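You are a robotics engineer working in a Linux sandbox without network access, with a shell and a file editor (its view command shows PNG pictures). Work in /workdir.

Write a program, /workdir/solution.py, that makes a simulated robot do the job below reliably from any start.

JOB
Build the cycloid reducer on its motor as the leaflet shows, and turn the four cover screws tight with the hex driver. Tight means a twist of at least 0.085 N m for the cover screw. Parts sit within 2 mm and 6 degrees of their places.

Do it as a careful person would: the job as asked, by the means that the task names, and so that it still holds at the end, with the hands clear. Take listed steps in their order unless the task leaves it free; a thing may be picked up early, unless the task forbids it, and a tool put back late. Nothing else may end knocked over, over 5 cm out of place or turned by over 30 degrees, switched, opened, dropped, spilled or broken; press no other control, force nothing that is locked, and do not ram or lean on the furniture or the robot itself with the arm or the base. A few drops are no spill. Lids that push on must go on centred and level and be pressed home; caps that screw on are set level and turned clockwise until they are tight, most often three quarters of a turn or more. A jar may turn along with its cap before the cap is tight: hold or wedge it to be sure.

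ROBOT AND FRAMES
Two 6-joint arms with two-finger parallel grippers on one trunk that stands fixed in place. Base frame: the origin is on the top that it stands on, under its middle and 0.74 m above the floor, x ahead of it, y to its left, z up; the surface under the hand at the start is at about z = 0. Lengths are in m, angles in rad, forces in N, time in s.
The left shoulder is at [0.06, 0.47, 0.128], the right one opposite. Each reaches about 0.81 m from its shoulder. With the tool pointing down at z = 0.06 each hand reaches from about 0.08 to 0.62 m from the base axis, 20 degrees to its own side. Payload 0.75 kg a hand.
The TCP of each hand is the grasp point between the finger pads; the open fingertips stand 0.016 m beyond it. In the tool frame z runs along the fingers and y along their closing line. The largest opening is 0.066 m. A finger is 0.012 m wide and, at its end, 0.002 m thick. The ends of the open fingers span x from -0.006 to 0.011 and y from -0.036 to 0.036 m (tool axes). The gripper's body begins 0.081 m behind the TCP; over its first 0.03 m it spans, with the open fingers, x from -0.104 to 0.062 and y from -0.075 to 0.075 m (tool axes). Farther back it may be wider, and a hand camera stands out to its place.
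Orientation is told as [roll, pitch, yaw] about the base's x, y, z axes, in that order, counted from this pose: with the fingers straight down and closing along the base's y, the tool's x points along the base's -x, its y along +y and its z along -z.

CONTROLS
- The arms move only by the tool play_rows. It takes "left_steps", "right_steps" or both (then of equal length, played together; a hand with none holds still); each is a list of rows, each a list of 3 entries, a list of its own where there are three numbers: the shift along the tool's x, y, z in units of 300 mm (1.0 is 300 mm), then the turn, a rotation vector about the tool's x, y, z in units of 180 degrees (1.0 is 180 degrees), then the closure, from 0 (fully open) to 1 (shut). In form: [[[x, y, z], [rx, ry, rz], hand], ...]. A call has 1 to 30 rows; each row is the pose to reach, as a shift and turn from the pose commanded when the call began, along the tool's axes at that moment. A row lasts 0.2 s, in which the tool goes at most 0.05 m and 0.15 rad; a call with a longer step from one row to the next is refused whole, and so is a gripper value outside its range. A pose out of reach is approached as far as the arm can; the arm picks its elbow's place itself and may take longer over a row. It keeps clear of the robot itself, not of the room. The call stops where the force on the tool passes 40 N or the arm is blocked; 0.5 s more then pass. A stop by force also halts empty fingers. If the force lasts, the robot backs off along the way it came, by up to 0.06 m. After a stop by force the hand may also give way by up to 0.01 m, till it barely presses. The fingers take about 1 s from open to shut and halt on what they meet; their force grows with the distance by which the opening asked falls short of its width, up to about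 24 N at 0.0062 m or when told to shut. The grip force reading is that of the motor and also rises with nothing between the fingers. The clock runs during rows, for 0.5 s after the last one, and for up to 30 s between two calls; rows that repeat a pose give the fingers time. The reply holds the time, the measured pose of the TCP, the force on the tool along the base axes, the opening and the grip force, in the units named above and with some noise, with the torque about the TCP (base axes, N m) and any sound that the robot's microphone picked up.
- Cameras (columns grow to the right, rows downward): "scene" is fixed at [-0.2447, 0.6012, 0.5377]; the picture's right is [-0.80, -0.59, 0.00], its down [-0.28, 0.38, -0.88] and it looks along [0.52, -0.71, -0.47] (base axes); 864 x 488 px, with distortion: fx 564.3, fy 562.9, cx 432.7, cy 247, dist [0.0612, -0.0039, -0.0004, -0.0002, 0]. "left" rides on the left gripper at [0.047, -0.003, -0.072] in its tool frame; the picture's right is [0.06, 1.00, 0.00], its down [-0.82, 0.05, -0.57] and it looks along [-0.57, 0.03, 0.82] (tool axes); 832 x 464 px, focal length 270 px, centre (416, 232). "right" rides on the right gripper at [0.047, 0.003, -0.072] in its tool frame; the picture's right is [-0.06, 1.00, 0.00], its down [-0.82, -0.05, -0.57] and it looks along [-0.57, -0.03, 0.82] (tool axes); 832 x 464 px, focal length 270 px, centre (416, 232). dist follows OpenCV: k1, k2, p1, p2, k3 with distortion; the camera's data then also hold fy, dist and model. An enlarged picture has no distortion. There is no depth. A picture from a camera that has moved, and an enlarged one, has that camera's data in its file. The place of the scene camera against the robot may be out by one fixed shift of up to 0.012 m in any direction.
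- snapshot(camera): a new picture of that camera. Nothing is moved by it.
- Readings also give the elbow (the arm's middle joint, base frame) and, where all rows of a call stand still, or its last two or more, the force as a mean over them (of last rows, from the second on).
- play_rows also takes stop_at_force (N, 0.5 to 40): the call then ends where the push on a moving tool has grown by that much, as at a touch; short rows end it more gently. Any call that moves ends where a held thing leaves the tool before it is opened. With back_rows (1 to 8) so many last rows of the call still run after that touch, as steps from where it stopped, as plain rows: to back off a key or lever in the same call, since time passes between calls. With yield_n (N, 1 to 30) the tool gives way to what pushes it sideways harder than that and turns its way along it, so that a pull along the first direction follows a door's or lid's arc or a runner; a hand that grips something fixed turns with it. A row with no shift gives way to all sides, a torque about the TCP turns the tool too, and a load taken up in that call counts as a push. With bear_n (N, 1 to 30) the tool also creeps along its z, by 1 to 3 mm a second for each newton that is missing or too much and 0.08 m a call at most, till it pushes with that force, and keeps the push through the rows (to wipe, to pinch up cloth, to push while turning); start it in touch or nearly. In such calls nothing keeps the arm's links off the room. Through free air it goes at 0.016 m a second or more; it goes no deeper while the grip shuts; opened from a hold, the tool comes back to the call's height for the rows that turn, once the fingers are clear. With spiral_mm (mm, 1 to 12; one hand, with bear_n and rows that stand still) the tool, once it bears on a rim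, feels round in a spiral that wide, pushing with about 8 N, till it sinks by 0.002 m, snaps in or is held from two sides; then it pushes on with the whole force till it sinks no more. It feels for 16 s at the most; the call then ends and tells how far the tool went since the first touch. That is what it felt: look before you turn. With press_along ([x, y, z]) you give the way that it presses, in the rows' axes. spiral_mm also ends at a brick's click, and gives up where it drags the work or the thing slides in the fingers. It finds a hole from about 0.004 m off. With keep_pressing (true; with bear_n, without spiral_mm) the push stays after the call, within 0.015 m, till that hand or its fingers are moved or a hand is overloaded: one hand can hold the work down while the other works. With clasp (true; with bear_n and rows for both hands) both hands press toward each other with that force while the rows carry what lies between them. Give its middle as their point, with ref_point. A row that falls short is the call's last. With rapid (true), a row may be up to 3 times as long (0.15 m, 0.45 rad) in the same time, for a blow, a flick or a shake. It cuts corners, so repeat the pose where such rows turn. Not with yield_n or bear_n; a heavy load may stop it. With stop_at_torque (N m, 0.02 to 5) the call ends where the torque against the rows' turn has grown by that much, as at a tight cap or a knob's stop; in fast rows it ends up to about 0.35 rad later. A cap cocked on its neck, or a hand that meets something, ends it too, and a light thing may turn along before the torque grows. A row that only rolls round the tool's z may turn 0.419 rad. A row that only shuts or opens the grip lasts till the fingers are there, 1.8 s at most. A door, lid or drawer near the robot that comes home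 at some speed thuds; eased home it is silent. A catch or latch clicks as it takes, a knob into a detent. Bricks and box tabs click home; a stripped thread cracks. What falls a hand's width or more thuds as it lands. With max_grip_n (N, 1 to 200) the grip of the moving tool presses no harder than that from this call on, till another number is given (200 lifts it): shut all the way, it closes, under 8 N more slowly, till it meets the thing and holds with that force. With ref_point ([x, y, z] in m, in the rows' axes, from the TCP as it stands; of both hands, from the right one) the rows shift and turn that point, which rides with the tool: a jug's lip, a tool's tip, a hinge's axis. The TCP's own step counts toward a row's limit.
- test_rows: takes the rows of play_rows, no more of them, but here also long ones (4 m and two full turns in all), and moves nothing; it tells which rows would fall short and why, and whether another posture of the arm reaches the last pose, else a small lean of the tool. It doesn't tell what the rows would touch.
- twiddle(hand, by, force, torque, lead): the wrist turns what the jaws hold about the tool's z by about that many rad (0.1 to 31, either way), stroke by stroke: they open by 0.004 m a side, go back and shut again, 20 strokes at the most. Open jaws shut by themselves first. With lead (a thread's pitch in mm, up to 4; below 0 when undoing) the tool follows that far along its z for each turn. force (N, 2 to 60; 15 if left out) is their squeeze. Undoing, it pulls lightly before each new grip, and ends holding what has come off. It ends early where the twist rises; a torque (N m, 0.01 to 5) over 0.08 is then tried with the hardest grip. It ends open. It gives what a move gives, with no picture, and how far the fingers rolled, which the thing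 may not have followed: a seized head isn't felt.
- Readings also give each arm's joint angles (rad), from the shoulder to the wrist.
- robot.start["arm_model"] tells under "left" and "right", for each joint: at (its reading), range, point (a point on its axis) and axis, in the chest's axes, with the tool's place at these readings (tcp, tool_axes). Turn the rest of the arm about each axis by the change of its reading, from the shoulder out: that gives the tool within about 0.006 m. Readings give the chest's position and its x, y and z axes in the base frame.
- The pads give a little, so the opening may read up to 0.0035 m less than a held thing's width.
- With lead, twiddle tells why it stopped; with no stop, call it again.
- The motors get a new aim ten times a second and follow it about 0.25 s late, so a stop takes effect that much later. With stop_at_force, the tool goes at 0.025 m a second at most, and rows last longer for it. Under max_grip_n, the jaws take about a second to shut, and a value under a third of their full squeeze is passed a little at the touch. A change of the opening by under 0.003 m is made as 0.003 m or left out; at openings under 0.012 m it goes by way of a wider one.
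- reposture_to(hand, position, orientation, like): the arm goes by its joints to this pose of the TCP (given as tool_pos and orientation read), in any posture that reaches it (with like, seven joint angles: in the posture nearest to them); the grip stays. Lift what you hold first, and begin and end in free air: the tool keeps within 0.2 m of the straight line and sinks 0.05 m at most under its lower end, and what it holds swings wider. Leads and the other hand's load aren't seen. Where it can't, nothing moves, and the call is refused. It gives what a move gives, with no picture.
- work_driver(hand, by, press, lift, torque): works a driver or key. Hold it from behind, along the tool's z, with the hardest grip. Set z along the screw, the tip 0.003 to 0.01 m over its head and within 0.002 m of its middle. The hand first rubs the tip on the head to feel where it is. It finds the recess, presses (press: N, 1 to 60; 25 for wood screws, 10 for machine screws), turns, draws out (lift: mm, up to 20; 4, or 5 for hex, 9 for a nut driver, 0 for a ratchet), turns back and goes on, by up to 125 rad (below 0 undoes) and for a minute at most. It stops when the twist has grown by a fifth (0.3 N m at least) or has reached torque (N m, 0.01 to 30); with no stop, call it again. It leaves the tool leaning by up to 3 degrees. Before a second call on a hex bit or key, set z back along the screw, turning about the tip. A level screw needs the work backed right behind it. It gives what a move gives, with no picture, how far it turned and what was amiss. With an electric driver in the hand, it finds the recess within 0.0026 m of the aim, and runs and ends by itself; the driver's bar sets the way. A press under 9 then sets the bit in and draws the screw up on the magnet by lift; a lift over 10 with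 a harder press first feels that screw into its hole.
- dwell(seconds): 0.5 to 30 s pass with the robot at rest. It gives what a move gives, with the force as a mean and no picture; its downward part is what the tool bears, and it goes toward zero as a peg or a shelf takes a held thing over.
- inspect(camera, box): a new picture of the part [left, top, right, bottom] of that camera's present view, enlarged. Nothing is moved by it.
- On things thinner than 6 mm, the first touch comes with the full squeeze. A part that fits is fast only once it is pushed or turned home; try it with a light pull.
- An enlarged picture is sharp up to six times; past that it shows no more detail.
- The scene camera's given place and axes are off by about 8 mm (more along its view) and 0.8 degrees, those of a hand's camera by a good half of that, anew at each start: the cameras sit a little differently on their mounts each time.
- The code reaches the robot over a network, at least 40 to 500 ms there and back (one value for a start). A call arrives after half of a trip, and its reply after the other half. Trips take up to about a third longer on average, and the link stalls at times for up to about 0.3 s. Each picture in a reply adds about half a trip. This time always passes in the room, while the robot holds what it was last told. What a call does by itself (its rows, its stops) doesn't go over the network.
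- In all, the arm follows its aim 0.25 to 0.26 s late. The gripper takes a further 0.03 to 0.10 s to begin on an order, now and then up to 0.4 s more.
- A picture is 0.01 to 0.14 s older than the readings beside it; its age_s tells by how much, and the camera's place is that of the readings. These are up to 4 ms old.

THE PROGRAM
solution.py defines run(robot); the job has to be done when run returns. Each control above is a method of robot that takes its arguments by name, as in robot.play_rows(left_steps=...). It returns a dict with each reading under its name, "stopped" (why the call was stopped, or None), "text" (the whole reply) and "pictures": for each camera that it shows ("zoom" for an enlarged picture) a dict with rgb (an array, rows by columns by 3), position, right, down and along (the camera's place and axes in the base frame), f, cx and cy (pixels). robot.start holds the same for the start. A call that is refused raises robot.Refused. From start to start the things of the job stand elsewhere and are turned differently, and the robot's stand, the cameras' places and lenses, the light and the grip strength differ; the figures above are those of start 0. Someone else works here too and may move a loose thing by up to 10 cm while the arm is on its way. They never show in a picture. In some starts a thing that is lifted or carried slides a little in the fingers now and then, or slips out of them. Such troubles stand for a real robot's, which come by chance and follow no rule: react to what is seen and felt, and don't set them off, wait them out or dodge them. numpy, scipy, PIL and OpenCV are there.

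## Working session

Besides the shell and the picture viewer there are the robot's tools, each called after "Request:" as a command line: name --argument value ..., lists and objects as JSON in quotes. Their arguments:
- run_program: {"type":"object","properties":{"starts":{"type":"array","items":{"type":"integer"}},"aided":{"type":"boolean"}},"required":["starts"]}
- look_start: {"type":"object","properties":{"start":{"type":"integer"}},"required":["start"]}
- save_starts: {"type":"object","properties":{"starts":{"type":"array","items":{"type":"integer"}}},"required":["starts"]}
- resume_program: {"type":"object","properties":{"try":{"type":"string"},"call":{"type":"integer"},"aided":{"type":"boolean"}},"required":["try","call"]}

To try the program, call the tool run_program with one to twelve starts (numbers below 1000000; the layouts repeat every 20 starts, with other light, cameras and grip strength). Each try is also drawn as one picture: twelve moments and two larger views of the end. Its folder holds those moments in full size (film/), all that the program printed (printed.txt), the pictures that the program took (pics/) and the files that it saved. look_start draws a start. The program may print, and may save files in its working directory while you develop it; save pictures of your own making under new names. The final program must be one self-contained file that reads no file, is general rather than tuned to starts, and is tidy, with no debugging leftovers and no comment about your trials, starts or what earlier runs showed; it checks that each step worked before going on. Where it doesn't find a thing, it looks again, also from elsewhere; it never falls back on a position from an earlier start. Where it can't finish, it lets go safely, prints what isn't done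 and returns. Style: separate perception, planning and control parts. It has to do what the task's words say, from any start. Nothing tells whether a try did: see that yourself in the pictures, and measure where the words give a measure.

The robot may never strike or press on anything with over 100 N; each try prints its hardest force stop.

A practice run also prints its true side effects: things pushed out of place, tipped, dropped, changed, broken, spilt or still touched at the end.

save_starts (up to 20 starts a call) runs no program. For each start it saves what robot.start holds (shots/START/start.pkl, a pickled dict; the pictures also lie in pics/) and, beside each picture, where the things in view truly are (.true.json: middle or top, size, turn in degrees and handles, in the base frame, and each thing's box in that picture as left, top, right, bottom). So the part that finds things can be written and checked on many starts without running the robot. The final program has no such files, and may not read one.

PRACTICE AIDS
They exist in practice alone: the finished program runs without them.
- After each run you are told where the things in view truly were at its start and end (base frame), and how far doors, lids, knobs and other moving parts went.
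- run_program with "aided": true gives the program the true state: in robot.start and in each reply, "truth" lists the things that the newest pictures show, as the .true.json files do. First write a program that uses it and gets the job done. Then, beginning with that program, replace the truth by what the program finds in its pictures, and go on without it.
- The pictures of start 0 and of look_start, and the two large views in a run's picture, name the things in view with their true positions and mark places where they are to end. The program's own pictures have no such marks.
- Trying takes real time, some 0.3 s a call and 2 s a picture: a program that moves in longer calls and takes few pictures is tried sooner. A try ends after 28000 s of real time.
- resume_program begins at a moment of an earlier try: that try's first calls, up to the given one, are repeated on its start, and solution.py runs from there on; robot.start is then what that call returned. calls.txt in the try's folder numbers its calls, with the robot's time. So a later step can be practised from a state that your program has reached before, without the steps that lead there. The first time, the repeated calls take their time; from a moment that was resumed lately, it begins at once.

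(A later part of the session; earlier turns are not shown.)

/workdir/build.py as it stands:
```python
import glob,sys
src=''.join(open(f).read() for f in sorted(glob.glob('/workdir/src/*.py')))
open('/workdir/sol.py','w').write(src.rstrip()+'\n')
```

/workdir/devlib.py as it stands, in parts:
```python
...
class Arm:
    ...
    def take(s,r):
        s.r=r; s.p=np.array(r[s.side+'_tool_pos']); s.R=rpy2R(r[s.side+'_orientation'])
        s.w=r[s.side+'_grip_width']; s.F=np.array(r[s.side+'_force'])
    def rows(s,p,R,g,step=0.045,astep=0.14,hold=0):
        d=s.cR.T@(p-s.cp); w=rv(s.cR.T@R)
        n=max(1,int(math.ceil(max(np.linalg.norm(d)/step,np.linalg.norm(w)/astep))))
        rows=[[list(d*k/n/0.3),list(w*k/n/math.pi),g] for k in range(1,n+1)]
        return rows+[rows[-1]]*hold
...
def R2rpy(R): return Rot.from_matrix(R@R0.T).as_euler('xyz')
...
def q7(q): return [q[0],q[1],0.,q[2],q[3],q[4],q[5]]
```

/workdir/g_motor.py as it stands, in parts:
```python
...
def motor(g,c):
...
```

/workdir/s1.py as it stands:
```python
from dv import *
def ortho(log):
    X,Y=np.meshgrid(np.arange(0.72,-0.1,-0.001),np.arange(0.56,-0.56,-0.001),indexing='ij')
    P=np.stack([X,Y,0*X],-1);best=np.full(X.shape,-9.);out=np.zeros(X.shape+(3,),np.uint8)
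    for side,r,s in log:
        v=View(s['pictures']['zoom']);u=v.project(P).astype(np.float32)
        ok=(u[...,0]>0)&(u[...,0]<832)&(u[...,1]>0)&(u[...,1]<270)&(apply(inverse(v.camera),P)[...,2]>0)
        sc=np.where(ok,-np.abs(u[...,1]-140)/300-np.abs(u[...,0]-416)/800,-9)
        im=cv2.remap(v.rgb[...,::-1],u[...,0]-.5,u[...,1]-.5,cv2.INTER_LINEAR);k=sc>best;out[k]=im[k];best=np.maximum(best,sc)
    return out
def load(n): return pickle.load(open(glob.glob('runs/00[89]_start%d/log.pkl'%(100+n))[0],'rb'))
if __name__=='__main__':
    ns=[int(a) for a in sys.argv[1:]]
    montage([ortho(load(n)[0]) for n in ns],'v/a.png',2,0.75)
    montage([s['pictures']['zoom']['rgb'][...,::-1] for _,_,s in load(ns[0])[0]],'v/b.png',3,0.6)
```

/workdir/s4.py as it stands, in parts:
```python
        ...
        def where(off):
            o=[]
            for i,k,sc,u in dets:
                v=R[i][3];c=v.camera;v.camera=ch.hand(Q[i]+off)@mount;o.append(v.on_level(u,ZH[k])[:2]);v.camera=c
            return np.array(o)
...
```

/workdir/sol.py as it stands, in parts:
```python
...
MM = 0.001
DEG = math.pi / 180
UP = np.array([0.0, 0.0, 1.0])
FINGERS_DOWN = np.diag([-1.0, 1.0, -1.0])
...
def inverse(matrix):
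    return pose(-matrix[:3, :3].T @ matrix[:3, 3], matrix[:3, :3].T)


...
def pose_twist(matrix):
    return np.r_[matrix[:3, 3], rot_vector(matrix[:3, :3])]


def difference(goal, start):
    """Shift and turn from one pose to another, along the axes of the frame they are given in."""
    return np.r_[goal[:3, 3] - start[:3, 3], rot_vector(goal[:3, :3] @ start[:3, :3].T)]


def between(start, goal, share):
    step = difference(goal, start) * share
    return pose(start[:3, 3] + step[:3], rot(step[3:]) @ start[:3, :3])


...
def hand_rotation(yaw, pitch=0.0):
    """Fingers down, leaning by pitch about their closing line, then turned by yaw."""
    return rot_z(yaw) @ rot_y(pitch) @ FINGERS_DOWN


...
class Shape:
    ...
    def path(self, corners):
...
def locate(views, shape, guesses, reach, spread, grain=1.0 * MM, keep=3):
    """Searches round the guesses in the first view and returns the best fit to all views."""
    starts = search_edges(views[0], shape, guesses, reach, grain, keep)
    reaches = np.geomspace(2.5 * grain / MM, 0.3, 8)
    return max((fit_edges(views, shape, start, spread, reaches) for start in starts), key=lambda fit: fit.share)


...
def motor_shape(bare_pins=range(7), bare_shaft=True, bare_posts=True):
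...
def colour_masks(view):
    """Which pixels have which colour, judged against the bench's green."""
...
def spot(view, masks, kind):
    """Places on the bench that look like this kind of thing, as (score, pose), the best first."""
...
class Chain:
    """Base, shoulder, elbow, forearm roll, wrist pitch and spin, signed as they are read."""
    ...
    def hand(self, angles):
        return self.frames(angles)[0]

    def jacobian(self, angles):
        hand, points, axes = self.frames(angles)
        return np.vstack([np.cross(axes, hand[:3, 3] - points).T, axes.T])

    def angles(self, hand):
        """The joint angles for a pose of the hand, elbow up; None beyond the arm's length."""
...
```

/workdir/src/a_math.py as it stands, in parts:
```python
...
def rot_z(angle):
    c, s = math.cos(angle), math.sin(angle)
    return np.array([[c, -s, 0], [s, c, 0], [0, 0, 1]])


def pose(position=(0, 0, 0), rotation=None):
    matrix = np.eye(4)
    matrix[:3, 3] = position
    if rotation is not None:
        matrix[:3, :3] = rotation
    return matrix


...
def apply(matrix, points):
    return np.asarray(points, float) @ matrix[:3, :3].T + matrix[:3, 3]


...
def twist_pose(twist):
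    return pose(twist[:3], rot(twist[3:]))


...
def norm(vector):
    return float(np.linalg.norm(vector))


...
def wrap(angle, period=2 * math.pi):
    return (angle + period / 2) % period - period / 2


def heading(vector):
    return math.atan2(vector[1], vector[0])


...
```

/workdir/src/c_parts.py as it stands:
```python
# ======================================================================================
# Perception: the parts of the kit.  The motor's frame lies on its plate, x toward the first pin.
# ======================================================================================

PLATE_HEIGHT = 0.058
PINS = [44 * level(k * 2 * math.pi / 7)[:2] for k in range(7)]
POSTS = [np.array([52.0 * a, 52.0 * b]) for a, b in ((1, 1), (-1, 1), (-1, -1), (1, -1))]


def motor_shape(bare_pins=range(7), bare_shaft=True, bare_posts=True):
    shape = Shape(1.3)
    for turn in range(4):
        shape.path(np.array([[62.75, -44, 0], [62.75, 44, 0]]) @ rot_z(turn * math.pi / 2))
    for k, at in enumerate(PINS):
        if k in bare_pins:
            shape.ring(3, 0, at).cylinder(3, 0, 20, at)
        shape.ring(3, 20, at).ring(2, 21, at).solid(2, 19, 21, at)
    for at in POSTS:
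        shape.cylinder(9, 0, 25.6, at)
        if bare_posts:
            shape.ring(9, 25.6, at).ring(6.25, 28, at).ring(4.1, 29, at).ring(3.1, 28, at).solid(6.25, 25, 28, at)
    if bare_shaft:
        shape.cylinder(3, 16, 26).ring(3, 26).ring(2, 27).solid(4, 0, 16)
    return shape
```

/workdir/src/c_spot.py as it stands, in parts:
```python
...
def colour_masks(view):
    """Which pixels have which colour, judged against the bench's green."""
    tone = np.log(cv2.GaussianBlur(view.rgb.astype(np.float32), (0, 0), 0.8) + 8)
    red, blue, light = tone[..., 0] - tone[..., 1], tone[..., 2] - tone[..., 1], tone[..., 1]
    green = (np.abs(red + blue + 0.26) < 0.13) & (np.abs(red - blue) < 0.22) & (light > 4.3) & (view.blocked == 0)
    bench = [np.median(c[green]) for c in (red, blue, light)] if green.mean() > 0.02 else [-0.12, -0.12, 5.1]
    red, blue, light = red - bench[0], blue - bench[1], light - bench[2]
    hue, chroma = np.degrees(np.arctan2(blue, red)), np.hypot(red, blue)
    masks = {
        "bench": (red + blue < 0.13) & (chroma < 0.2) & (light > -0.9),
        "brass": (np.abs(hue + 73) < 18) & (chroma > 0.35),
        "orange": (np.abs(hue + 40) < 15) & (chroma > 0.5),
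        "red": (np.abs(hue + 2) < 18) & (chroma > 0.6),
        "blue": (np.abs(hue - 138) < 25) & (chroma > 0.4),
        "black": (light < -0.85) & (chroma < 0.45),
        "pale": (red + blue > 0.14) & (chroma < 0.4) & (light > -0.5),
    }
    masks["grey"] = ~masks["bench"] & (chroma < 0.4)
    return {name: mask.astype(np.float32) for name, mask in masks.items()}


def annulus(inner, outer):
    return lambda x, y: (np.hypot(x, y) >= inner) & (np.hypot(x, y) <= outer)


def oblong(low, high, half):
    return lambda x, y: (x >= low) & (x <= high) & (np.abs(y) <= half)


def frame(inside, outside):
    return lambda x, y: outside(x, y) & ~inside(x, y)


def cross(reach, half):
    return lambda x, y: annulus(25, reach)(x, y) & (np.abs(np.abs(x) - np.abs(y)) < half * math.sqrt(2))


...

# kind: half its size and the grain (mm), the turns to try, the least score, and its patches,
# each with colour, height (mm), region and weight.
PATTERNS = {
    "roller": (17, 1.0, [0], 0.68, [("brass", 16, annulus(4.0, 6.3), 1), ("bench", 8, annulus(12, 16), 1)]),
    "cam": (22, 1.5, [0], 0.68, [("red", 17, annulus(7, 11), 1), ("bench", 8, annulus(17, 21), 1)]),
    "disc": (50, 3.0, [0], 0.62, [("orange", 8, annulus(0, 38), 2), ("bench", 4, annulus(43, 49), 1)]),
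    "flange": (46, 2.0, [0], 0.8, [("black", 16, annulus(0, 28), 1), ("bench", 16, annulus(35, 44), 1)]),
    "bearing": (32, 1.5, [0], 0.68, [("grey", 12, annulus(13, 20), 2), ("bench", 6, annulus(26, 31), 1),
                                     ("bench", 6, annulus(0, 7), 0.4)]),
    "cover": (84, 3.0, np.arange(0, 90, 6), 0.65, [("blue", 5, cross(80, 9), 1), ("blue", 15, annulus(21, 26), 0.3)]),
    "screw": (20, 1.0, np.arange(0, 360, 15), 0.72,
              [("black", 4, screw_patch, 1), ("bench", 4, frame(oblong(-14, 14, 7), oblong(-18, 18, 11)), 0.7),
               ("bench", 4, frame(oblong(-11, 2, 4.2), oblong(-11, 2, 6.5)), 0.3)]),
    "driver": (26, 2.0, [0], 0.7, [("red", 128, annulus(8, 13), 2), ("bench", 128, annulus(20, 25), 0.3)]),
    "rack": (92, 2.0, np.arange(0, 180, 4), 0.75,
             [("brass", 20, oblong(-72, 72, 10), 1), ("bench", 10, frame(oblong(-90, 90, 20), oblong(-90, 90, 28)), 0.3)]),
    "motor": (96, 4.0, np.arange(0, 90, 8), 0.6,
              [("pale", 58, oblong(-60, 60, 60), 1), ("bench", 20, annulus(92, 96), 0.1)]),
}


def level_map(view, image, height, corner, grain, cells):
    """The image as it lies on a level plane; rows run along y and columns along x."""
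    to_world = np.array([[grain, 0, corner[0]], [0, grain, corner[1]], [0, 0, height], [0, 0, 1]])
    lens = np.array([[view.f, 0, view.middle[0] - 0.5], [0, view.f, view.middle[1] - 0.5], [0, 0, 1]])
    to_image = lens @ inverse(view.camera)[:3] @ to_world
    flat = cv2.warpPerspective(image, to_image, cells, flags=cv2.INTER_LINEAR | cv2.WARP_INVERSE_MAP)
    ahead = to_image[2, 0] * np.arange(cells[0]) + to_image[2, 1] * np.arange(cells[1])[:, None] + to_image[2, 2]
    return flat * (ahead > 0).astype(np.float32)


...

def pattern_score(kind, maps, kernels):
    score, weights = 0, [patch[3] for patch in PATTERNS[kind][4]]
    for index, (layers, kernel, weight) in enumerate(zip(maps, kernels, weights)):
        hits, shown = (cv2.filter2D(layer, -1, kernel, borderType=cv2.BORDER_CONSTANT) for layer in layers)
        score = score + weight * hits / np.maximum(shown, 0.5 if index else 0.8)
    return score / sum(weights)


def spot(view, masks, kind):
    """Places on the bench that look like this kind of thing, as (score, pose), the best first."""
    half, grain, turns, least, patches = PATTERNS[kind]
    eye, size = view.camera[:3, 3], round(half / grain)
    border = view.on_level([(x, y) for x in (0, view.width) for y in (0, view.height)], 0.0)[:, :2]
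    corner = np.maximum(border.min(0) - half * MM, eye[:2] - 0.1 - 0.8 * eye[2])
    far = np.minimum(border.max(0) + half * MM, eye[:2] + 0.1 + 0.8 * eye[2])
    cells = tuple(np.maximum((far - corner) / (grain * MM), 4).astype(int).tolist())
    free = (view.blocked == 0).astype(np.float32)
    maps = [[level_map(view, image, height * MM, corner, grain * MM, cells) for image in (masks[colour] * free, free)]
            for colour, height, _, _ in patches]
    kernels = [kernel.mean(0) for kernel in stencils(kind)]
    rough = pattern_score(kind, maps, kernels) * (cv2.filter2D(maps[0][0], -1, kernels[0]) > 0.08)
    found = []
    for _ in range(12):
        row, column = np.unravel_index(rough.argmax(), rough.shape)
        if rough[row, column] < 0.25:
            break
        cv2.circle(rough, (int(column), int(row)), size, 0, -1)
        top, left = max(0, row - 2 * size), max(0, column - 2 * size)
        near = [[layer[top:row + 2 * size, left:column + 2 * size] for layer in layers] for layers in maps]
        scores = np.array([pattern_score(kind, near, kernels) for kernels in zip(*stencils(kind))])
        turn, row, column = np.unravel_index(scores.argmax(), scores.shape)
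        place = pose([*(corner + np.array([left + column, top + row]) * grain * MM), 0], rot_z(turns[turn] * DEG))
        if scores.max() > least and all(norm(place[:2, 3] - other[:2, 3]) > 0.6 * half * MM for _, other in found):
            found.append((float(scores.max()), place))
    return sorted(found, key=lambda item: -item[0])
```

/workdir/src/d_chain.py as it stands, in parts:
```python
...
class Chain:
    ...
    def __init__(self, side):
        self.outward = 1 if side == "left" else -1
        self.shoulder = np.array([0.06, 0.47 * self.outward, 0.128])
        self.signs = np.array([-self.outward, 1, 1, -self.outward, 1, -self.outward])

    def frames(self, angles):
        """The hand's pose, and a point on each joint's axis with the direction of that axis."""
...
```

```bash
cd /workdir
cat > s5.py <<'EOF'
from s3 import *
shape=motor_shape();out={}
for n in range(20):
    res,T=pickle.load(open('v/svc%d.pkl'%n,'rb'));fits=[]
    for side,H,mount,v,d in res:
        m=colour_masks(v)
        for sc,P in spot(v,m,'motor')[:1]:
            if sc<0.7 or P[0,3]>0.47: continue
            yaw=wrap(heading(P[:3,0]),math.pi/2)
            f=locate([v],shape,[pose([*P[:2,3],.058],rot_z(yaw+k*math.pi/2+d*DEG)) for k in range(4) for d in(-4,0,4)],0.02,[.01,.01,.003,.02,.02,.1],grain=1.5*MM,keep=4)
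            fits.append((f.share,f.count,f.pose,sc))
    fits.sort(key=lambda x:-x[0]*min(1,x[1]/500))
    drv=[P for x in res for s,P in x[4]['driver'] if s>.9]
    if not fits: print(n,'none');continue
    P=fits[0][2];out[n]=P
    posts=[apply(P,[*(p*MM),0])[:2] for p in POSTS]
    dl=[norm(p-(.06,.47)) for p in posts];dr=[norm(p-(.06,-.47)) for p in posts]
    print(n,len(fits),'%.2f'%fits[0][0],P[:3,3],'%.1f'%(heading(P[:3,0])/DEG),'centre %.3f %.3f'%(norm(P[:2,3]-(.06,.47)),norm(P[:2,3]-(.06,-.47))),'postL',np.round(dl,3),'postR',np.round(dr,3))
pickle.dump(out,open('v/motors.pkl','wb'))
EOF
timeout 550 python3 -u s5.py | cut -c1-200
```

```text
0 1 0.71 [ 0.3196 -0.0806  0.0631] -90.0 centre 0.609 0.468 postL [0.678 0.588 0.54  0.637] postR [0.459 0.54  0.488 0.396]
1 3 0.77 [0.2707 0.0701 0.0623] -89.9 centre 0.452 0.580 postL [0.523 0.436 0.382 0.479] postR [0.554 0.648 0.613 0.513]
2 1 0.21 [ 0.3388 -0.0289  0.0586] 20.3 centre 0.571 0.522 postL [0.532 0.514 0.618 0.632] postR [0.595 0.517 0.449 0.536]
3 1 0.78 [0.3193 0.0204 0.06  ] -90.1 centre 0.519 0.555 postL [0.59  0.505 0.448 0.543] postR [0.538 0.625 0.581 0.485]
4 1 0.73 [ 0.3195 -0.0295  0.0613] -90.1 centre 0.563 0.511 postL [0.633 0.545 0.493 0.589] postR [0.498 0.583 0.535 0.44 ]
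5 2 0.79 [ 0.3711 -0.0303  0.0648] -89.8 centre 0.589 0.539 postL [0.661 0.577 0.518 0.61 ] postR [0.531 0.611 0.556 0.466]
6 2 0.68 [ 0.3201 -0.0302  0.0612] -90.0 centre 0.564 0.511 postL [0.634 0.546 0.494 0.59 ] postR [0.498 0.582 0.534 0.44 ]
7 1 0.75 [0.3186 0.0201 0.0638] -90.1 centre 0.519 0.554 postL [0.59  0.505 0.448 0.543] postR [0.537 0.625 0.58  0.484]
8 1 0.76 [ 0.2699 -0.031   0.0622] -90.0 centre 0.543 0.487 postL [0.612 0.52  0.476 0.575] postR [0.467 0.556 0.516 0.418]
9 2 0.68 [ 0.3701 -0.0301  0.0607] -90.0 centre 0.588 0.538 postL [0.66  0.576 0.517 0.609] postR [0.531 0.611 0.556 0.466]
10 1 0.77 [ 0.3205 -0.0804  0.0612] -89.9 centre 0.609 0.469 postL [0.679 0.588 0.54  0.638] postR [0.46  0.541 0.488 0.397]
11 2 0.69 [0.32   0.0208 0.0629] -90.4 centre 0.519 0.555 postL [0.59  0.505 0.448 0.542] postR [0.538 0.626 0.582 0.486]
12 1 0.81 [ 0.3689 -0.0298  0.0608] -90.1 centre 0.588 0.538 postL [0.659 0.575 0.516 0.609] postR [0.53  0.61  0.555 0.466]
13 2 0.62 [0.3191 0.0197 0.0619] -89.9 centre 0.520 0.554 postL [0.591 0.505 0.449 0.543] postR [0.537 0.625 0.58  0.484]
14 1 0.70 [ 0.3194 -0.0799  0.0621] -89.9 centre 0.608 0.468 postL [0.678 0.587 0.539 0.637] postR [0.46  0.541 0.488 0.397]
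15 1 0.76 [ 0.2695 -0.0307  0.0631] -90.1 centre 0.543 0.487 postL [0.612 0.519 0.475 0.575] postR [0.467 0.557 0.516 0.418]
16 2 0.72 [0.3709 0.0699 0.0605] -89.8 centre 0.507 0.623 postL [0.58  0.503 0.434 0.521] postR [0.608 0.694 0.646 0.552]
17 none
18 1 0.75 [ 0.3185 -0.0304  0.0619] -89.9 centre 0.563 0.510 postL [0.634 0.545 0.494 0.59 ] postR [0.497 0.581 0.533 0.439]
19 2 0.38 [ 0.3208 -0.0271  0.0624] -86.3 centre 0.561 0.514 postL [0.631 0.539 0.493 0.592] postR [0.505 0.586 0.533 0.442]
```

```bash
cd /workdir
cat > exp.py <<'EOF'
import sys,os,pickle
from sol import *
from devlib import R2rpy,q7,zoom,save
np.set_printoptions(linewidth=200,suppress=True,precision=2)
class X:
    def __init__(s,robot,side):
        s.robot=robot;s.side=side;s.ch=Chain(side);s.g=0.;s.note(robot.start);s.cmd=s.T.copy()
    def note(s,r):
        s.r=r;s.T=pose(r[s.side+'_tool_pos'],Rotation.from_euler('xyz',r[s.side+'_orientation']).as_matrix()@FINGERS_DOWN)
        s.q=s.ch.angles(s.T);s.w=r[s.side+'_grip_width'];s.F=np.array(r[s.side+'_force']);return r
    def jump(s,T):
        s.note(s.robot.reposture_to(hand=s.side,position=T[:3,3].tolist(),orientation=R2rpy(T[:3,:3]).tolist(),like=q7(s.ch.angles(T).tolist())));s.cmd=T.copy()
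    def play(s,poses,g=None,**kw):
        s.g=s.g if g is None else g;rows=[]
        for p in poses:
            t=pose_twist(inverse(s.cmd)@p);rows.append([(t[:3]/.3).tolist(),(t[3:]/math.pi).tolist(),s.g])
        r=s.note(s.robot.play_rows(**{s.side+'_steps':rows},**kw));s.cmd=poses[-1].copy();return r
    def playq(s,qs,**kw): return s.play([s.ch.hand(q) for q in qs],**kw)
    def line(s,T,step=.045,g=None,hold=0,**kw):
        d=difference(T,s.cmd);n=max(1,math.ceil(max(norm(d[:3])/step,norm(d[3:])/.14)))
        return s.play([between(s.cmd,T,(k+1)/n) for k in range(n)]+[T]*hold,g,**kw)
    def dwell(s,t): return s.note(s.robot.dwell(seconds=t))
EOF
cat > solution.py <<'EOF'
import sys
sys.path.insert(0,'/workdir')
from exp import *
def run(robot):
    X(robot,'right').jump(pose([.3,-.44,.32],hand_rotation(0)))
    A=X(robot,'left');rng=np.random.default_rng(1);log=[]
    A.jump(pose([.3,.3,.3],hand_rotation(0)))
    for P,lean in(([.30,0.0,.16],-.35),([.28,.12,.16],0)):
        G=pose(P,hand_rotation(heading(np.array(P)-A.ch.shoulder),lean));A.jump(G);q0=A.ch.angles(G)
        down=np.linalg.solve(A.ch.jacobian(q0),[0,0,-1,0,0,0]);print('down',down)
        sg=np.where(np.abs(down)>0.3,np.sign(down),1)
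        for name,amp,n,hold in(('a',1,1,0),('a',1,3,0),('a',1,8,0),('a',1.6,2,0),('a',.7,1,0),('d',1,6,0),('d',1,13,0)):
            E=[]
            for k in range(6):
                q=q0+rng.normal(0,.002,6);b=sg*np.array([.025,.05,.035,.03,.03,.03])*amp
                if name=='a': qs=[q-b,q-b,q-b]+[q-b*(1-(i+1)/n) for i in range(n)]
                else: qs=[q+b*(-1)**(i+1)*(1-i/n)*.8 for i in range(n) for _ in range(2)]+[q]
                A.playq(qs);e=q-A.q;A.dwell(1);e2=q-A.q;A.dwell(2);E.append(np.r_[e,e2,q-A.q])
            E=np.array(E)*1000;J=A.ch.jacobian(q0)
            print(name,amp,n,'lag',E[:,:6].mean(0).round(1),'sd',E[:,:6].std(0).round(1),'xyz sd',(E[:,6:12]@J.T)[:,:3].std(0),'creep1',((E[:,6:12]-E[:,:6])@J.T)[:,:3].mean(0),'creep3',((E[:,12:]-E[:,6:12])@J.T)[:,:3].mean(0))
EOF
```

```text
(no output)
```

Request:
run_program --starts '[3]'

```text
start 3: the program crashed; ended at 127 s after 58 calls; force stops 0; side effects: none; picture: runs/010_start3/film.png
truly, at the start (base frame, m): ring roller middle [0.419, 0.41, 0.008], turned 80.0 degrees; ring roller middle [0.221, -0.023, 0.008], turned -75.0 degrees; ring roller middle [0.357, 0.212, 0.008], turned 108.0 degrees; ring roller middle [0.159, 0.255, 0.008], turned 46.0 degrees; ring roller middle [0.405, 0.343, 0.008], turned -162.0 degrees; ring roller middle [0.162, 0.217, 0.008], turned -76.0 degrees; ring roller middle [0.252, 0.263, 0.008], turned 131.0 degrees; eccentric cam middle [0.225, 0.208, 0.009], turned 23.0 degrees; cycloid disc middle [0.038, 0.145, 0.009], turned -111.0 degrees; output flange middle [0.484, 0.352, 0.025], turned 58.0 degrees; output bearing middle [0.346, -0.137, 0.006], turned -134.0 degrees; reducer cover middle [0.31, -0.337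, 0.01], turned -169.0 degrees; cover screw middle [0.125, -0.284, 0.004], turned -138.0 degrees; cover screw middle [0.073, 0.055, 0.004], turned 160.0 degrees; cover screw middle [0.196, -0.119, 0.008], turned 100.0 degrees; cover screw middle [0.131, -0.201, 0.004], turned 19.0 degrees
truly, at the end (base frame, m): ring roller middle [0.419, 0.41, 0.008], turned 80.0 degrees; ring roller middle [0.221, -0.023, 0.008], turned -75.0 degrees; ring roller middle [0.357, 0.212, 0.008], turned 108.0 degrees; ring roller middle [0.159, 0.255, 0.008], turned 46.0 degrees; ring roller middle [0.405, 0.343, 0.008], turned -162.0 degrees; ring roller middle [0.162, 0.217, 0.008], turned -76.0 degrees; ring roller middle [0.252, 0.263, 0.008], turned 131.0 degrees; eccentric cam middle [0.225, 0.208, 0.009], turned 23.0 degrees; cycloid disc middle [0.038, 0.145, 0.009], turned -111.0 degrees; output flange middle [0.484, 0.352, 0.025], turned 58.0 degrees; output bearing middle [0.346, -0.137, 0.006], turned -134.0 degrees; reducer cover middle [0.31, -0.337, 0.01], turned -169.0 degrees; cover screw middle [0.125, -0.284, 0.004], turned -138.0 degrees; cover screw middle [0.073, 0.055, 0.004], turned 160.0 degrees; cover screw middle [0.196, -0.119, 0.008], turned 100.0 degrees; cover screw middle [0.131, -0.201, 0.004], turned 19.0 degrees
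down [-0.    0.48  2.63  0.   -3.1  -0.  ]
a 1 1 lag [-0.3 -5.9  1.5  4.1 -6.3  2.2] sd [1.5 2.8 4.7 1.7 4.4 1.5] xyz sd [0.5  0.53 1.  ] creep1 [ 0.21 -0.12  1.55] creep3 [ 0.25 -0.11  0.85]
a 1 3 lag [ 2.8 -4.9 -0.9  1.2 -4.9  4.8] sd [1.3 1.4 1.9 1.9 1.5 2.8] xyz sd [0.37 0.3  0.31] creep1 [ 0.1  -0.03  0.8 ] creep3 [ 0.1  -0.08  0.9 ]
a 1 8 lag [ 3.2 -5.1 -0.1  1.6 -6.1  5.8] sd [0.8 2.1 3.3 1.6 2.6 2.2] xyz sd [0.21 0.46 0.38] creep1 [ 0.35 -0.16  0.95] creep3 [ 0.23 -0.11  0.82]
Traceback (most recent call last):
  File "solution.py", line 18, in run
    A.playq(qs);e=q-A.q;A.dwell(1);e2=q-A.q;A.dwell(2);E.append(np.r_[e,e2,q-A.q])
    ~~~~~~~^^^^
  File "/workdir/exp.py", line 18, in playq
    def playq(s,qs,**kw): return s.play([s.ch.hand(q) for q in qs],**kw)
                                 ~~~~~~^^^^^^^^^^^^^^^^^^^^^^^^^^^^^^^^^
  File "/workdir/exp.py", line 17, in play
    r=s.note(s.robot.play_rows(**{s.side+'_steps':rows},**kw));s.cmd=poses[-1].copy();return r
             ~~~~~~~~~~~~~~~~~^^^^^^^^^^^^^^^^^^^^^^^^^^^^^^^
Refused: row 1 steps farther than a row can; nothing moved
```

```bash
cd /workdir; python3 - <<'EOF'
s=open('solution.py').read()
s=s.replace("(('a',1,1,0),('a',1,3,0),('a',1,8,0),('a',1.6,2,0),('a',.7,1,0),('d',1,6,0),('d',1,13,0))","(('a',1,3,0),('a',.7,3,0),('a',1.5,5,0),('s',1,4,0),('d',1,6,0),('d',.8,13,0),('f',1.3,28,0))")
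s=s.replace("qs=[q-b,q-b,q-b]+","qs=[q-b/2,q-b,q-b,q-b]+")
s=s.replace("                else: qs=","                elif name=='s': qs=[q-b/2,q-b,q-b,q-b]+[q-b*x for x in(.6,.3,.12,.04,0)]\n                elif name=='f': qs=[q+b*(-1)**(i+1)*(1-i/n)*.6 for i in range(n)]+[q]\n                else: qs=")
s=s.replace("A.playq(qs)","A.playq(qs,rapid=name in 'df')")
open('solution.py','w').write(s)
EOF
```

```text
(no output)
```

Request:
run_program --starts '[3]'

```text
start 3: the program ran to its end; ended at 700 s after 256 calls; force stops 0; side effects: none; picture: runs/011_start3/film.png
truly, at the start (base frame, m): ring roller middle [0.419, 0.41, 0.008], turned 80.0 degrees; ring roller middle [0.221, -0.023, 0.008], turned -75.0 degrees; ring roller middle [0.357, 0.212, 0.008], turned 108.0 degrees; ring roller middle [0.159, 0.255, 0.008], turned 46.0 degrees; ring roller middle [0.405, 0.343, 0.008], turned -162.0 degrees; ring roller middle [0.162, 0.217, 0.008], turned -76.0 degrees; ring roller middle [0.252, 0.263, 0.008], turned 131.0 degrees; eccentric cam middle [0.225, 0.208, 0.009], turned 23.0 degrees; cycloid disc middle [0.038, 0.145, 0.009], turned -111.0 degrees; output flange middle [0.484, 0.352, 0.025], turned 58.0 degrees; output bearing middle [0.346, -0.137, 0.006], turned -134.0 degrees; reducer cover middle [0.31, -0.337, 0.01], turned -169.0 degrees; cover screw middle [0.125, -0.284, 0.004], turned -138.0 degrees; cover screw middle [0.073, 0.055, 0.004], turned 160.0 degrees; cover screw middle [0.196, -0.119, 0.008], turned 100.0 degrees; cover screw middle [0.131, -0.201, 0.004], turned 19.0 degrees
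truly, at the end (base frame, m): ring roller middle [0.419, 0.41, 0.008], turned 80.0 degrees; ring roller middle [0.221, -0.023, 0.008], turned -75.0 degrees; ring roller middle [0.357, 0.212, 0.008], turned 108.0 degrees; ring roller middle [0.159, 0.255, 0.008], turned 46.0 degrees; ring roller middle [0.405, 0.343, 0.008], turned -162.0 degrees; ring roller middle [0.162, 0.217, 0.008], turned -76.0 degrees; ring roller middle [0.252, 0.263, 0.008], turned 131.0 degrees; eccentric cam middle [0.225, 0.208, 0.009], turned 23.0 degrees; cycloid disc middle [0.038, 0.145, 0.009], turned -111.0 degrees; output flange middle [0.484, 0.352, 0.025], turned 58.0 degrees; output bearing middle [0.346, -0.137, 0.006], turned -134.0 degrees; reducer cover middle [0.31, -0.337, 0.01], turned -169.0 degrees; cover screw middle [0.125, -0.284, 0.004], turned -138.0 degrees; cover screw middle [0.073, 0.055, 0.004], turned 160.0 degrees; cover screw middle [0.196, -0.119, 0.008], turned 100.0 degrees; cover screw middle [0.131, -0.201, 0.004], turned 19.0 degrees
down [-0.    0.48  2.63  0.   -3.1  -0.  ]
a 1 3 lag [ 2.6 -4.3 -0.8  1.5 -5.5  3.9] sd [1.2 1.8 2.6 2.5 2.1 3. ] xyz sd [0.51 0.25 0.26] creep1 [0.15 0.14 0.85] creep3 [ 0.18 -0.15  0.8 ]
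a 0.7 3 lag [ 2.  -4.  -2.8  2.6 -3.7  3.4] sd [1.2 1.4 2.7 1.7 2.3 2.2] xyz sd [0.42 0.38 0.42] creep1 [ 0.05 -0.08  0.69] creep3 [ 0.15 -0.04  0.89]
a 1.5 5 lag [ 1.9 -4.9 -1.3  2.3 -6.4  4.4] sd [1.6 1.1 3.3 1.7 2.3 3.4] xyz sd [0.71 0.41 1.22] creep1 [ 0.26 -0.08  1.04] creep3 [ 0.26 -0.18  0.69]
s 1 4 lag [ 2.3 -3.9 -4.3  3.2 -1.9  3. ] sd [0.8 1.4 1.4 1.2 1.6 1.8] xyz sd [0.28 0.23 0.29] creep1 [0.1  0.1  0.77] creep3 [ 0.21 -0.08  0.84]
d 1 6 lag [ -1.5 -22.4  -6.8  -0.6  -4.2   0.5] sd [1.2 2.  3.7 1.3 2.4 2.3] xyz sd [0.71 0.37 0.62] creep1 [-0.1   0.01 -0.24] creep3 [-0.15 -0.04 -0.29]
d 0.8 13 lag [  1.5 -18.9  -8.9  -0.4  -3.    1.8] sd [0.9 1.9 2.4 2.7 3.6 4. ] xyz sd [0.38 0.21 0.85] creep1 [-0.03  0.09 -0.22] creep3 [ 0.    0.08 -0.19]
f 1.3 28 lag [  0.8 -18.5  -8.4  -0.1  -3.3   1.9] sd [0.6 1.8 2.8 1.1 2.  2.2] xyz sd [0.41 0.38 0.79] creep1 [-0.01  0.06 -0.2 ] creep3 [-0.03  0.06 -0.2 ]
down [-0.    0.57  2.59  0.   -3.16 -0.  ]
a 1 3 lag [ 2.3 -4.1 -0.5  1.6 -3.   3.7] sd [1.7 3.1 3.3 1.6 3.7 2.8] xyz sd [0.28 0.44 0.67] creep1 [ 0.15 -0.08  0.73] creep3 [ 0.17 -0.05  0.58]
a 0.7 3 lag [ 1.8 -4.   0.5  3.8 -4.3  4.9] sd [1.1 1.1 0.9 1.5 1.3 2.1] xyz sd [0.38 0.35 0.27] creep1 [0.2 0.  0.6] creep3 [ 0.05 -0.13  0.78]
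a 1.5 5 lag [ 1.2 -3.4  0.3  3.5 -3.9  2.4] sd [1.1 1.8 2.4 1.7 3.9 1.7] xyz sd [0.6  0.39 0.55] creep1 [0.26 0.   0.85] creep3 [ 0.18 -0.03  0.67]
s 1 4 lag [ 0.8 -4.  -1.5  2.7 -1.5  2.2] sd [0.7 1.  0.9 1.1 2.2 2.3] xyz sd [0.16 0.36 0.36] creep1 [ 0.13 -0.03  0.54] creep3 [ 0.15 -0.08  0.45]
d 1 6 lag [ -1.3 -18.8  -8.5  -0.2   1.5  -0.1] sd [0.7 1.3 2.2 1.7 1.5 2.1] xyz sd [0.52 0.19 0.83] creep1 [-0.03  0.01 -0.23] creep3 [-0.03  0.11 -0.22]
d 0.8 13 lag [ -1.1 -14.6 -10.    0.1  -0.1  -1.2] sd [1.5 2.  2.2 1.5 2.2 2.7] xyz sd [0.39 0.41 0.55] creep1 [-0.06  0.13 -0.25] creep3 [-0.18  0.21 -0.31]
f 1.3 28 lag [ -1.  -15.6  -7.4   0.5   0.9   0.9] sd [0.5 1.1 1.2 1.2 1.2 1.2] xyz sd [0.31 0.22 0.29] creep1 [ 0.   -0.   -0.07] creep3 [ 0.   -0.   -0.12]
```

```bash
cd /workdir
cat > src/d_chain2.py <<'EOF'
class Calibration:
    """Finds both arms' joint offsets, and the motor's place, from the views that they had of it."""

    ARM_SPREAD = np.r_[1.5, 1.5, 2.0, 3.0, 3.0, 4.0] * DEG, np.r_[[0.7 * MM] * 3, [0.25 * DEG] * 3]
    VIEW_SPREAD = np.r_[[0.25 * MM] * 3, [0.1 * DEG] * 3]

    def __init__(self, chains):
        self.chains, self.sightings, self.motor = chains, [], None

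    def add(self, chain, angles, fit):
        """Takes in a fit of the motor that was made with the arm at these angles."""
        if self.motor is None:
            self.motor = pose([*fit.pose[:2, 3], PLATE_HEIGHT], rot_z(heading(fit.pose[:3, 0])))
        spread = np.linalg.inv(fit.information + np.eye(6)) + np.diag(self.VIEW_SPREAD ** 2)
        self.sightings.append((chain, angles, inverse(chain.true_hand(angles)) @ fit.pose, np.linalg.inv(spread)))
        for width in (1e4, 100, 30, 12):
            self.refine(width)

    def refine(self, width):
        stiffness = np.r_[np.tile(np.concatenate(self.ARM_SPREAD) ** -2.0, 2), 1, 1, 1]
        values = np.concatenate([np.r_[chain.offsets, chain.tip] for chain in self.chains] + [np.zeros(3)])
        matrix, pull = np.diag(stiffness), stiffness * values
        turn = self.motor[:3, :3]
        for chain, angles, in_hand, information in self.sightings:
            hand, points, axes = chain.frames(angles + chain.offsets)
            seen = chain.true_hand(angles) @ in_hand
            miss = pose_twist(inverse(self.motor) @ seen)
            points, axes = np.vstack([points, [hand[:3, 3]] * 3]), np.vstack([axes, hand[:3, :3].T])
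            turns = np.hstack([np.cross(axes, seen[:3, 3] - points) @ turn, axes @ turn])
            shifts = np.hstack([hand[:3, :3].T @ turn, np.zeros((3, 3))])
            rows, first = np.zeros((27, 6)), 12 * self.chains.index(chain)
            rows[first:first + 12] = np.vstack([turns[:6], shifts, turns[6:]])
            rows[24:] = -np.eye(6)[[0, 1, 5]]
            weighted = rows @ information / (1 + miss @ information @ miss / width)
            matrix += weighted @ rows.T
            pull += weighted @ miss
        values -= np.linalg.solve(matrix, pull)
        for index, chain in enumerate(self.chains):
            chain.offsets, chain.tip = values[12 * index:12 * index + 12].reshape(2, 6)
        self.motor = self.motor @ pose([*values[24:26], 0], rot_z(values[26]))


EOF
python3 - <<'EOF'
s=open('/workdir/src/d_chain.py').read()
s=s.replace("""-self.outward, 1, -self.outward])
""","""-self.outward, 1, -self.outward])
        self.offsets, self.tip = np.zeros(6), np.zeros(6)
""",1)
s=s.rstrip()+'''

    def true_hand(self, angles):
        """Where the fingers really are at these readings."""
        return self.hand(angles + self.offsets) @ twist_pose(self.tip)

    def reach(self, hand):
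        """The readings at which the fingers really have this pose; None where they can't."""
        angles = self.angles(hand @ inverse(twist_pose(self.tip)))
        return None if angles is None else angles - self.offsets


'''
open('/workdir/src/d_chain.py','w').write(s)
s=open('/workdir/src/c_parts.py').read().replace('PLATE_HEIGHT = 0.058','PLATE_HEIGHT = 0.060');open('/workdir/src/c_parts.py','w').write(s)
s=open('/workdir/src/c_spot.py').read()
i=s.index('# kind: half its size');j=s.index('def level_map')
s=s[:i]+'''# kind: half its size and the grain (mm), the turns to try, the least score, and its patches,
# each with colour, height (mm), region and weight.
PATTERNS = {
    "roller": (17, 1.0, [0], 0.45, [("brass", 16, annulus(4.0, 6.3), 1), ("bench", 8, annulus(12, 16), 1.5)]),
    "cam": (22, 1.5, [0], 0.45, [("red", 17, annulus(7, 11), 1), ("ground", 8, annulus(17, 21), 1)]),
    "disc": (50, 3.0, [0], 0.4, [("orange", 8, annulus(0, 38), 1), ("ground", 4, annulus(43, 49), 0.5)]),
    "flange": (46, 2.0, [0], 0.55, [("black", 16, annulus(0, 28), 2), ("ground", 16, annulus(36, 45), 1)]),
    "bearing": (32, 1.5, [0], 0.4, [("grey", 12, annulus(13, 20), 1), ("ground", 6, annulus(26, 31), 1.5),
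                                    ("bench", 6, annulus(0, 7), 0.3)]),
    "cover": (84, 3.0, np.arange(0, 90, 6), 0.5, [("blue", 5, cross(80, 8), 1), ("blue", 15, annulus(21, 26), 0.3)]),
    "screw": (20, 1.0, np.arange(0, 360, 15), 0.5,
              [("black", 4, screw_patch, 1), ("ground", 4, frame(oblong(-14, 14, 7), oblong(-18, 18, 11)), 2),
               ("ground", 4, frame(oblong(-11, 2, 4.2), oblong(-11, 2, 6.5)), 0.4)]),
    "driver": (26, 2.0, [0], 0.6, [("red", 128, annulus(8, 13), 1), ("ground", 128, annulus(20, 25), 0.15)]),
    "rack": (93, 3.0, np.arange(0, 180, 5), 0.55,
             [("brass", 20, oblong(-72, 72, 10), 1), ("bench", 10, frame(oblong(-90, 90, 20), oblong(-90, 90, 28)), 0.3)]),
    "motor": (104, 4.0, np.arange(0, 90, 10), 0.4, [("pale", 60, oblong(-60, 60, 60), 1), ("dull", 60, annulus(92, 104), 2)]),
}


'''+s[j:]
s=s.replace('''    masks["grey"] = ~masks["bench"] & (chroma < 0.4)
''','''    masks.update(grey=~masks["bench"] & (chroma < 0.4), ground=masks["bench"] | masks["brass"], dull=~masks["pale"])
''')
i=s.index('def pattern_score');j=s.index('def spot(')
s=s[:i]+'''def pattern_score(kind, maps, kernels):
    score = 1
    for layers, kernel, (_, _, _, weight) in zip(maps, kernels, PATTERNS[kind][4]):
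        hits, shown = (cv2.filter2D(layer, -1, kernel, borderType=cv2.BORDER_CONSTANT) for layer in layers)
        score = score * np.maximum(hits / np.maximum(shown, 0.8), 0) ** weight
    return score


'''+s[j:]
s=s.replace("rough = pattern_score(kind, maps, kernels) * (cv2.filter2D(maps[0][0], -1, kernels[0]) > 0.08)","rough = pattern_score(kind, maps, kernels)")
s=s.replace("if rough[row, column] < 0.25:","if rough[row, column] < least * (0.4 if len(turns) > 1 else 1):")
s=s.replace("""        top, left = max(0, row - 2 * size), max(0, column - 2 * size)
        near = [[layer[top:row + 2 * size, left:column + 2 * size] for layer in layers] for layers in maps]
""","""        span = round(1.4 * size)
        top, left = max(0, row - span), max(0, column - span)
        near = [[layer[top:row + span, left:column + span] for layer in layers] for layers in maps]
""")
open('/workdir/src/c_spot.py','w').write(s)
EOF
python3 build.py
cat > s6.py <<'EOF'
from s3 import *
import collections
mot=pickle.load(open('v/motors.pkl','rb'));tt=collections.Counter()
for n in range(20):
    res,T=pickle.load(open('v/svc%d.pkl'%n,'rb'));tr=[(k[0],np.array(t['centre'])) for k,t in T];hit={};fp=[];ms=[]
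    for side,H,mount,v,d in res:
        m=colour_masks(v)
        for k in PATTERNS:
            t0=time.time();l=spot(v,m,k);tt[k]+=time.time()-t0
            for sc,P in l:
                c=[(norm(P[:2,3]-p[:2]),i) for i,(kk,p) in enumerate(tr) if kk==k]
                if c and min(c)[0]<.012: hit.setdefault(min(c)[1],[]).append(sc)
                elif k=='motor': ms.append((round(sc,2),*np.round(P[:2,3],2).tolist()))
                elif k not in('rack','driver'): fp.append((sc,'%s%.2f(%.2f,%.2f)'%(k,sc,*P[:2,3])))
    print(n,'miss',*['%s(%.2f,%.2f)'%(k,*p[:2]) for m,(k,p) in enumerate(tr) if m not in hit and k!='leaflet'],'| low',*['%s%.2f'%(tr[m][0],max(h)) for m,h in hit.items() if max(h)<0.65],'| fp',len(fp),*[f[1] for f in sorted(fp)[::-1][:3]],'| motor',sorted(ms)[::-1][:2])
print({k:round(v/200,3) for k,v in tt.items()})
EOF
timeout 550 python3 -u s6.py | cut -c1-220
```

```text
0 miss | low | fp 5 cam0.60(0.29,-0.32) cam0.59(0.30,-0.32) roller0.49(0.21,-0.22) | motor [(0.87, 0.32, -0.09), (0.47, 0.53, 0.17)]
1 miss | low | fp 9 flange0.69(0.23,0.01) flange0.64(0.30,0.01) cam0.60(0.25,-0.14) | motor [(0.59, 0.26, 0.08), (0.54, 0.49, -0.11)]
2 miss | low | fp 5 cam0.56(0.35,-0.26) cam0.55(0.36,-0.26) roller0.49(0.32,-0.23) | motor [(0.6, 0.59, 0.1)]
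3 miss | low | fp 5 cam0.52(0.30,-0.20) cam0.48(0.29,-0.20) roller0.46(0.27,-0.23) | motor [(0.43, 0.55, 0.18), (0.42, 0.51, -0.15)]
4 miss | low | fp 4 cam0.53(0.30,-0.26) cam0.52(0.29,-0.26) roller0.47(0.27,-0.23) | motor [(0.51, 0.52, 0.14)]
5 miss | low flange0.65 | fp 7 cam0.56(0.35,-0.26) cam0.49(0.36,-0.26) roller0.48(0.32,-0.23) | motor [(0.68, 0.36, -0.03), (0.66, 0.4, -0.04)]
6 miss | low | fp 8 flange0.58(0.36,0.04) cam0.53(0.30,-0.26) screw0.52(0.26,0.05) | motor [(0.47, 0.53, 0.15)]
7 miss | low | fp 7 cam0.54(0.30,-0.20) roller0.50(0.27,-0.18) cam0.47(0.29,-0.20) | motor [(0.48, 0.53, -0.15)]
8 miss | low | fp 4 cam0.56(0.25,-0.26) cam0.55(0.24,-0.26) roller0.46(0.22,-0.23) | motor [(0.42, 0.49, 0.17)]
9 miss | low | fp 6 cam0.67(0.36,-0.26) cam0.54(0.35,-0.26) cam0.51(0.34,-0.26) | motor [(0.56, 0.55, 0.09), (0.52, 0.35, -0.05)]
10 miss | low | fp 10 flange0.70(0.36,-0.01) roller0.59(0.27,-0.28) flange0.58(0.29,-0.01) | motor [(0.7, 0.34, -0.1), (0.63, 0.55, 0.1)]
11 miss | low | fp 5 screw0.50(0.26,-0.06) cam0.48(0.30,-0.20) roller0.47(0.27,-0.23) | motor [(0.41, 0.52, -0.13), (0.4, 0.54, 0.19)]
12 miss | low | fp 10 flange0.57(0.33,0.04) cam0.55(0.36,-0.26) cam0.54(0.35,-0.26) | motor [(0.5, 0.59, 0.14)]
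13 miss | low roller0.63 | fp 6 roller0.59(0.30,-0.23) cam0.52(0.30,-0.20) roller0.50(0.30,-0.18) | motor [(0.47, 0.53, 0.17)]
14 miss | low roller0.60 | fp 6 flange0.62(0.28,-0.02) flange0.58(0.36,-0.02) cam0.56(0.30,-0.32) | motor [(0.97, 0.32, -0.08), (0.51, 0.55, 0.11)]
15 miss | low | fp 6 cam0.67(0.25,-0.26) flange0.59(0.23,0.04) cam0.54(0.24,-0.26) | motor []
16 miss | low | fp 11 roller0.67(0.34,-0.12) cam0.66(0.36,-0.14) flange0.61(0.33,0.01) | motor [(0.82, 0.38, 0.07), (0.65, 0.36, 0.08)]
17 miss | low | fp 5 cam0.49(0.25,-0.20) cam0.48(0.24,-0.20) roller0.46(0.22,-0.18) | motor []
18 miss | low | fp 8 roller0.61(0.27,-0.23) flange0.58(0.35,0.04) roller0.55(0.27,-0.28) | motor [(0.43, 0.54, -0.15)]
19 miss | low | fp 4 flange0.58(0.36,0.04) cam0.54(0.30,-0.26) cam0.53(0.29,-0.26) | motor [(0.52, 0.55, 0.14), (0.44, 0.33, -0.06)]
{'roller': 0.05, 'cam': 0.03, 'disc': 0.009, 'flange': 0.022, 'bearing': 0.046, 'cover': 0.021, 'screw': 0.155, 'driver': 0.014, 'rack': 0.057, 'motor': 0.031}
```

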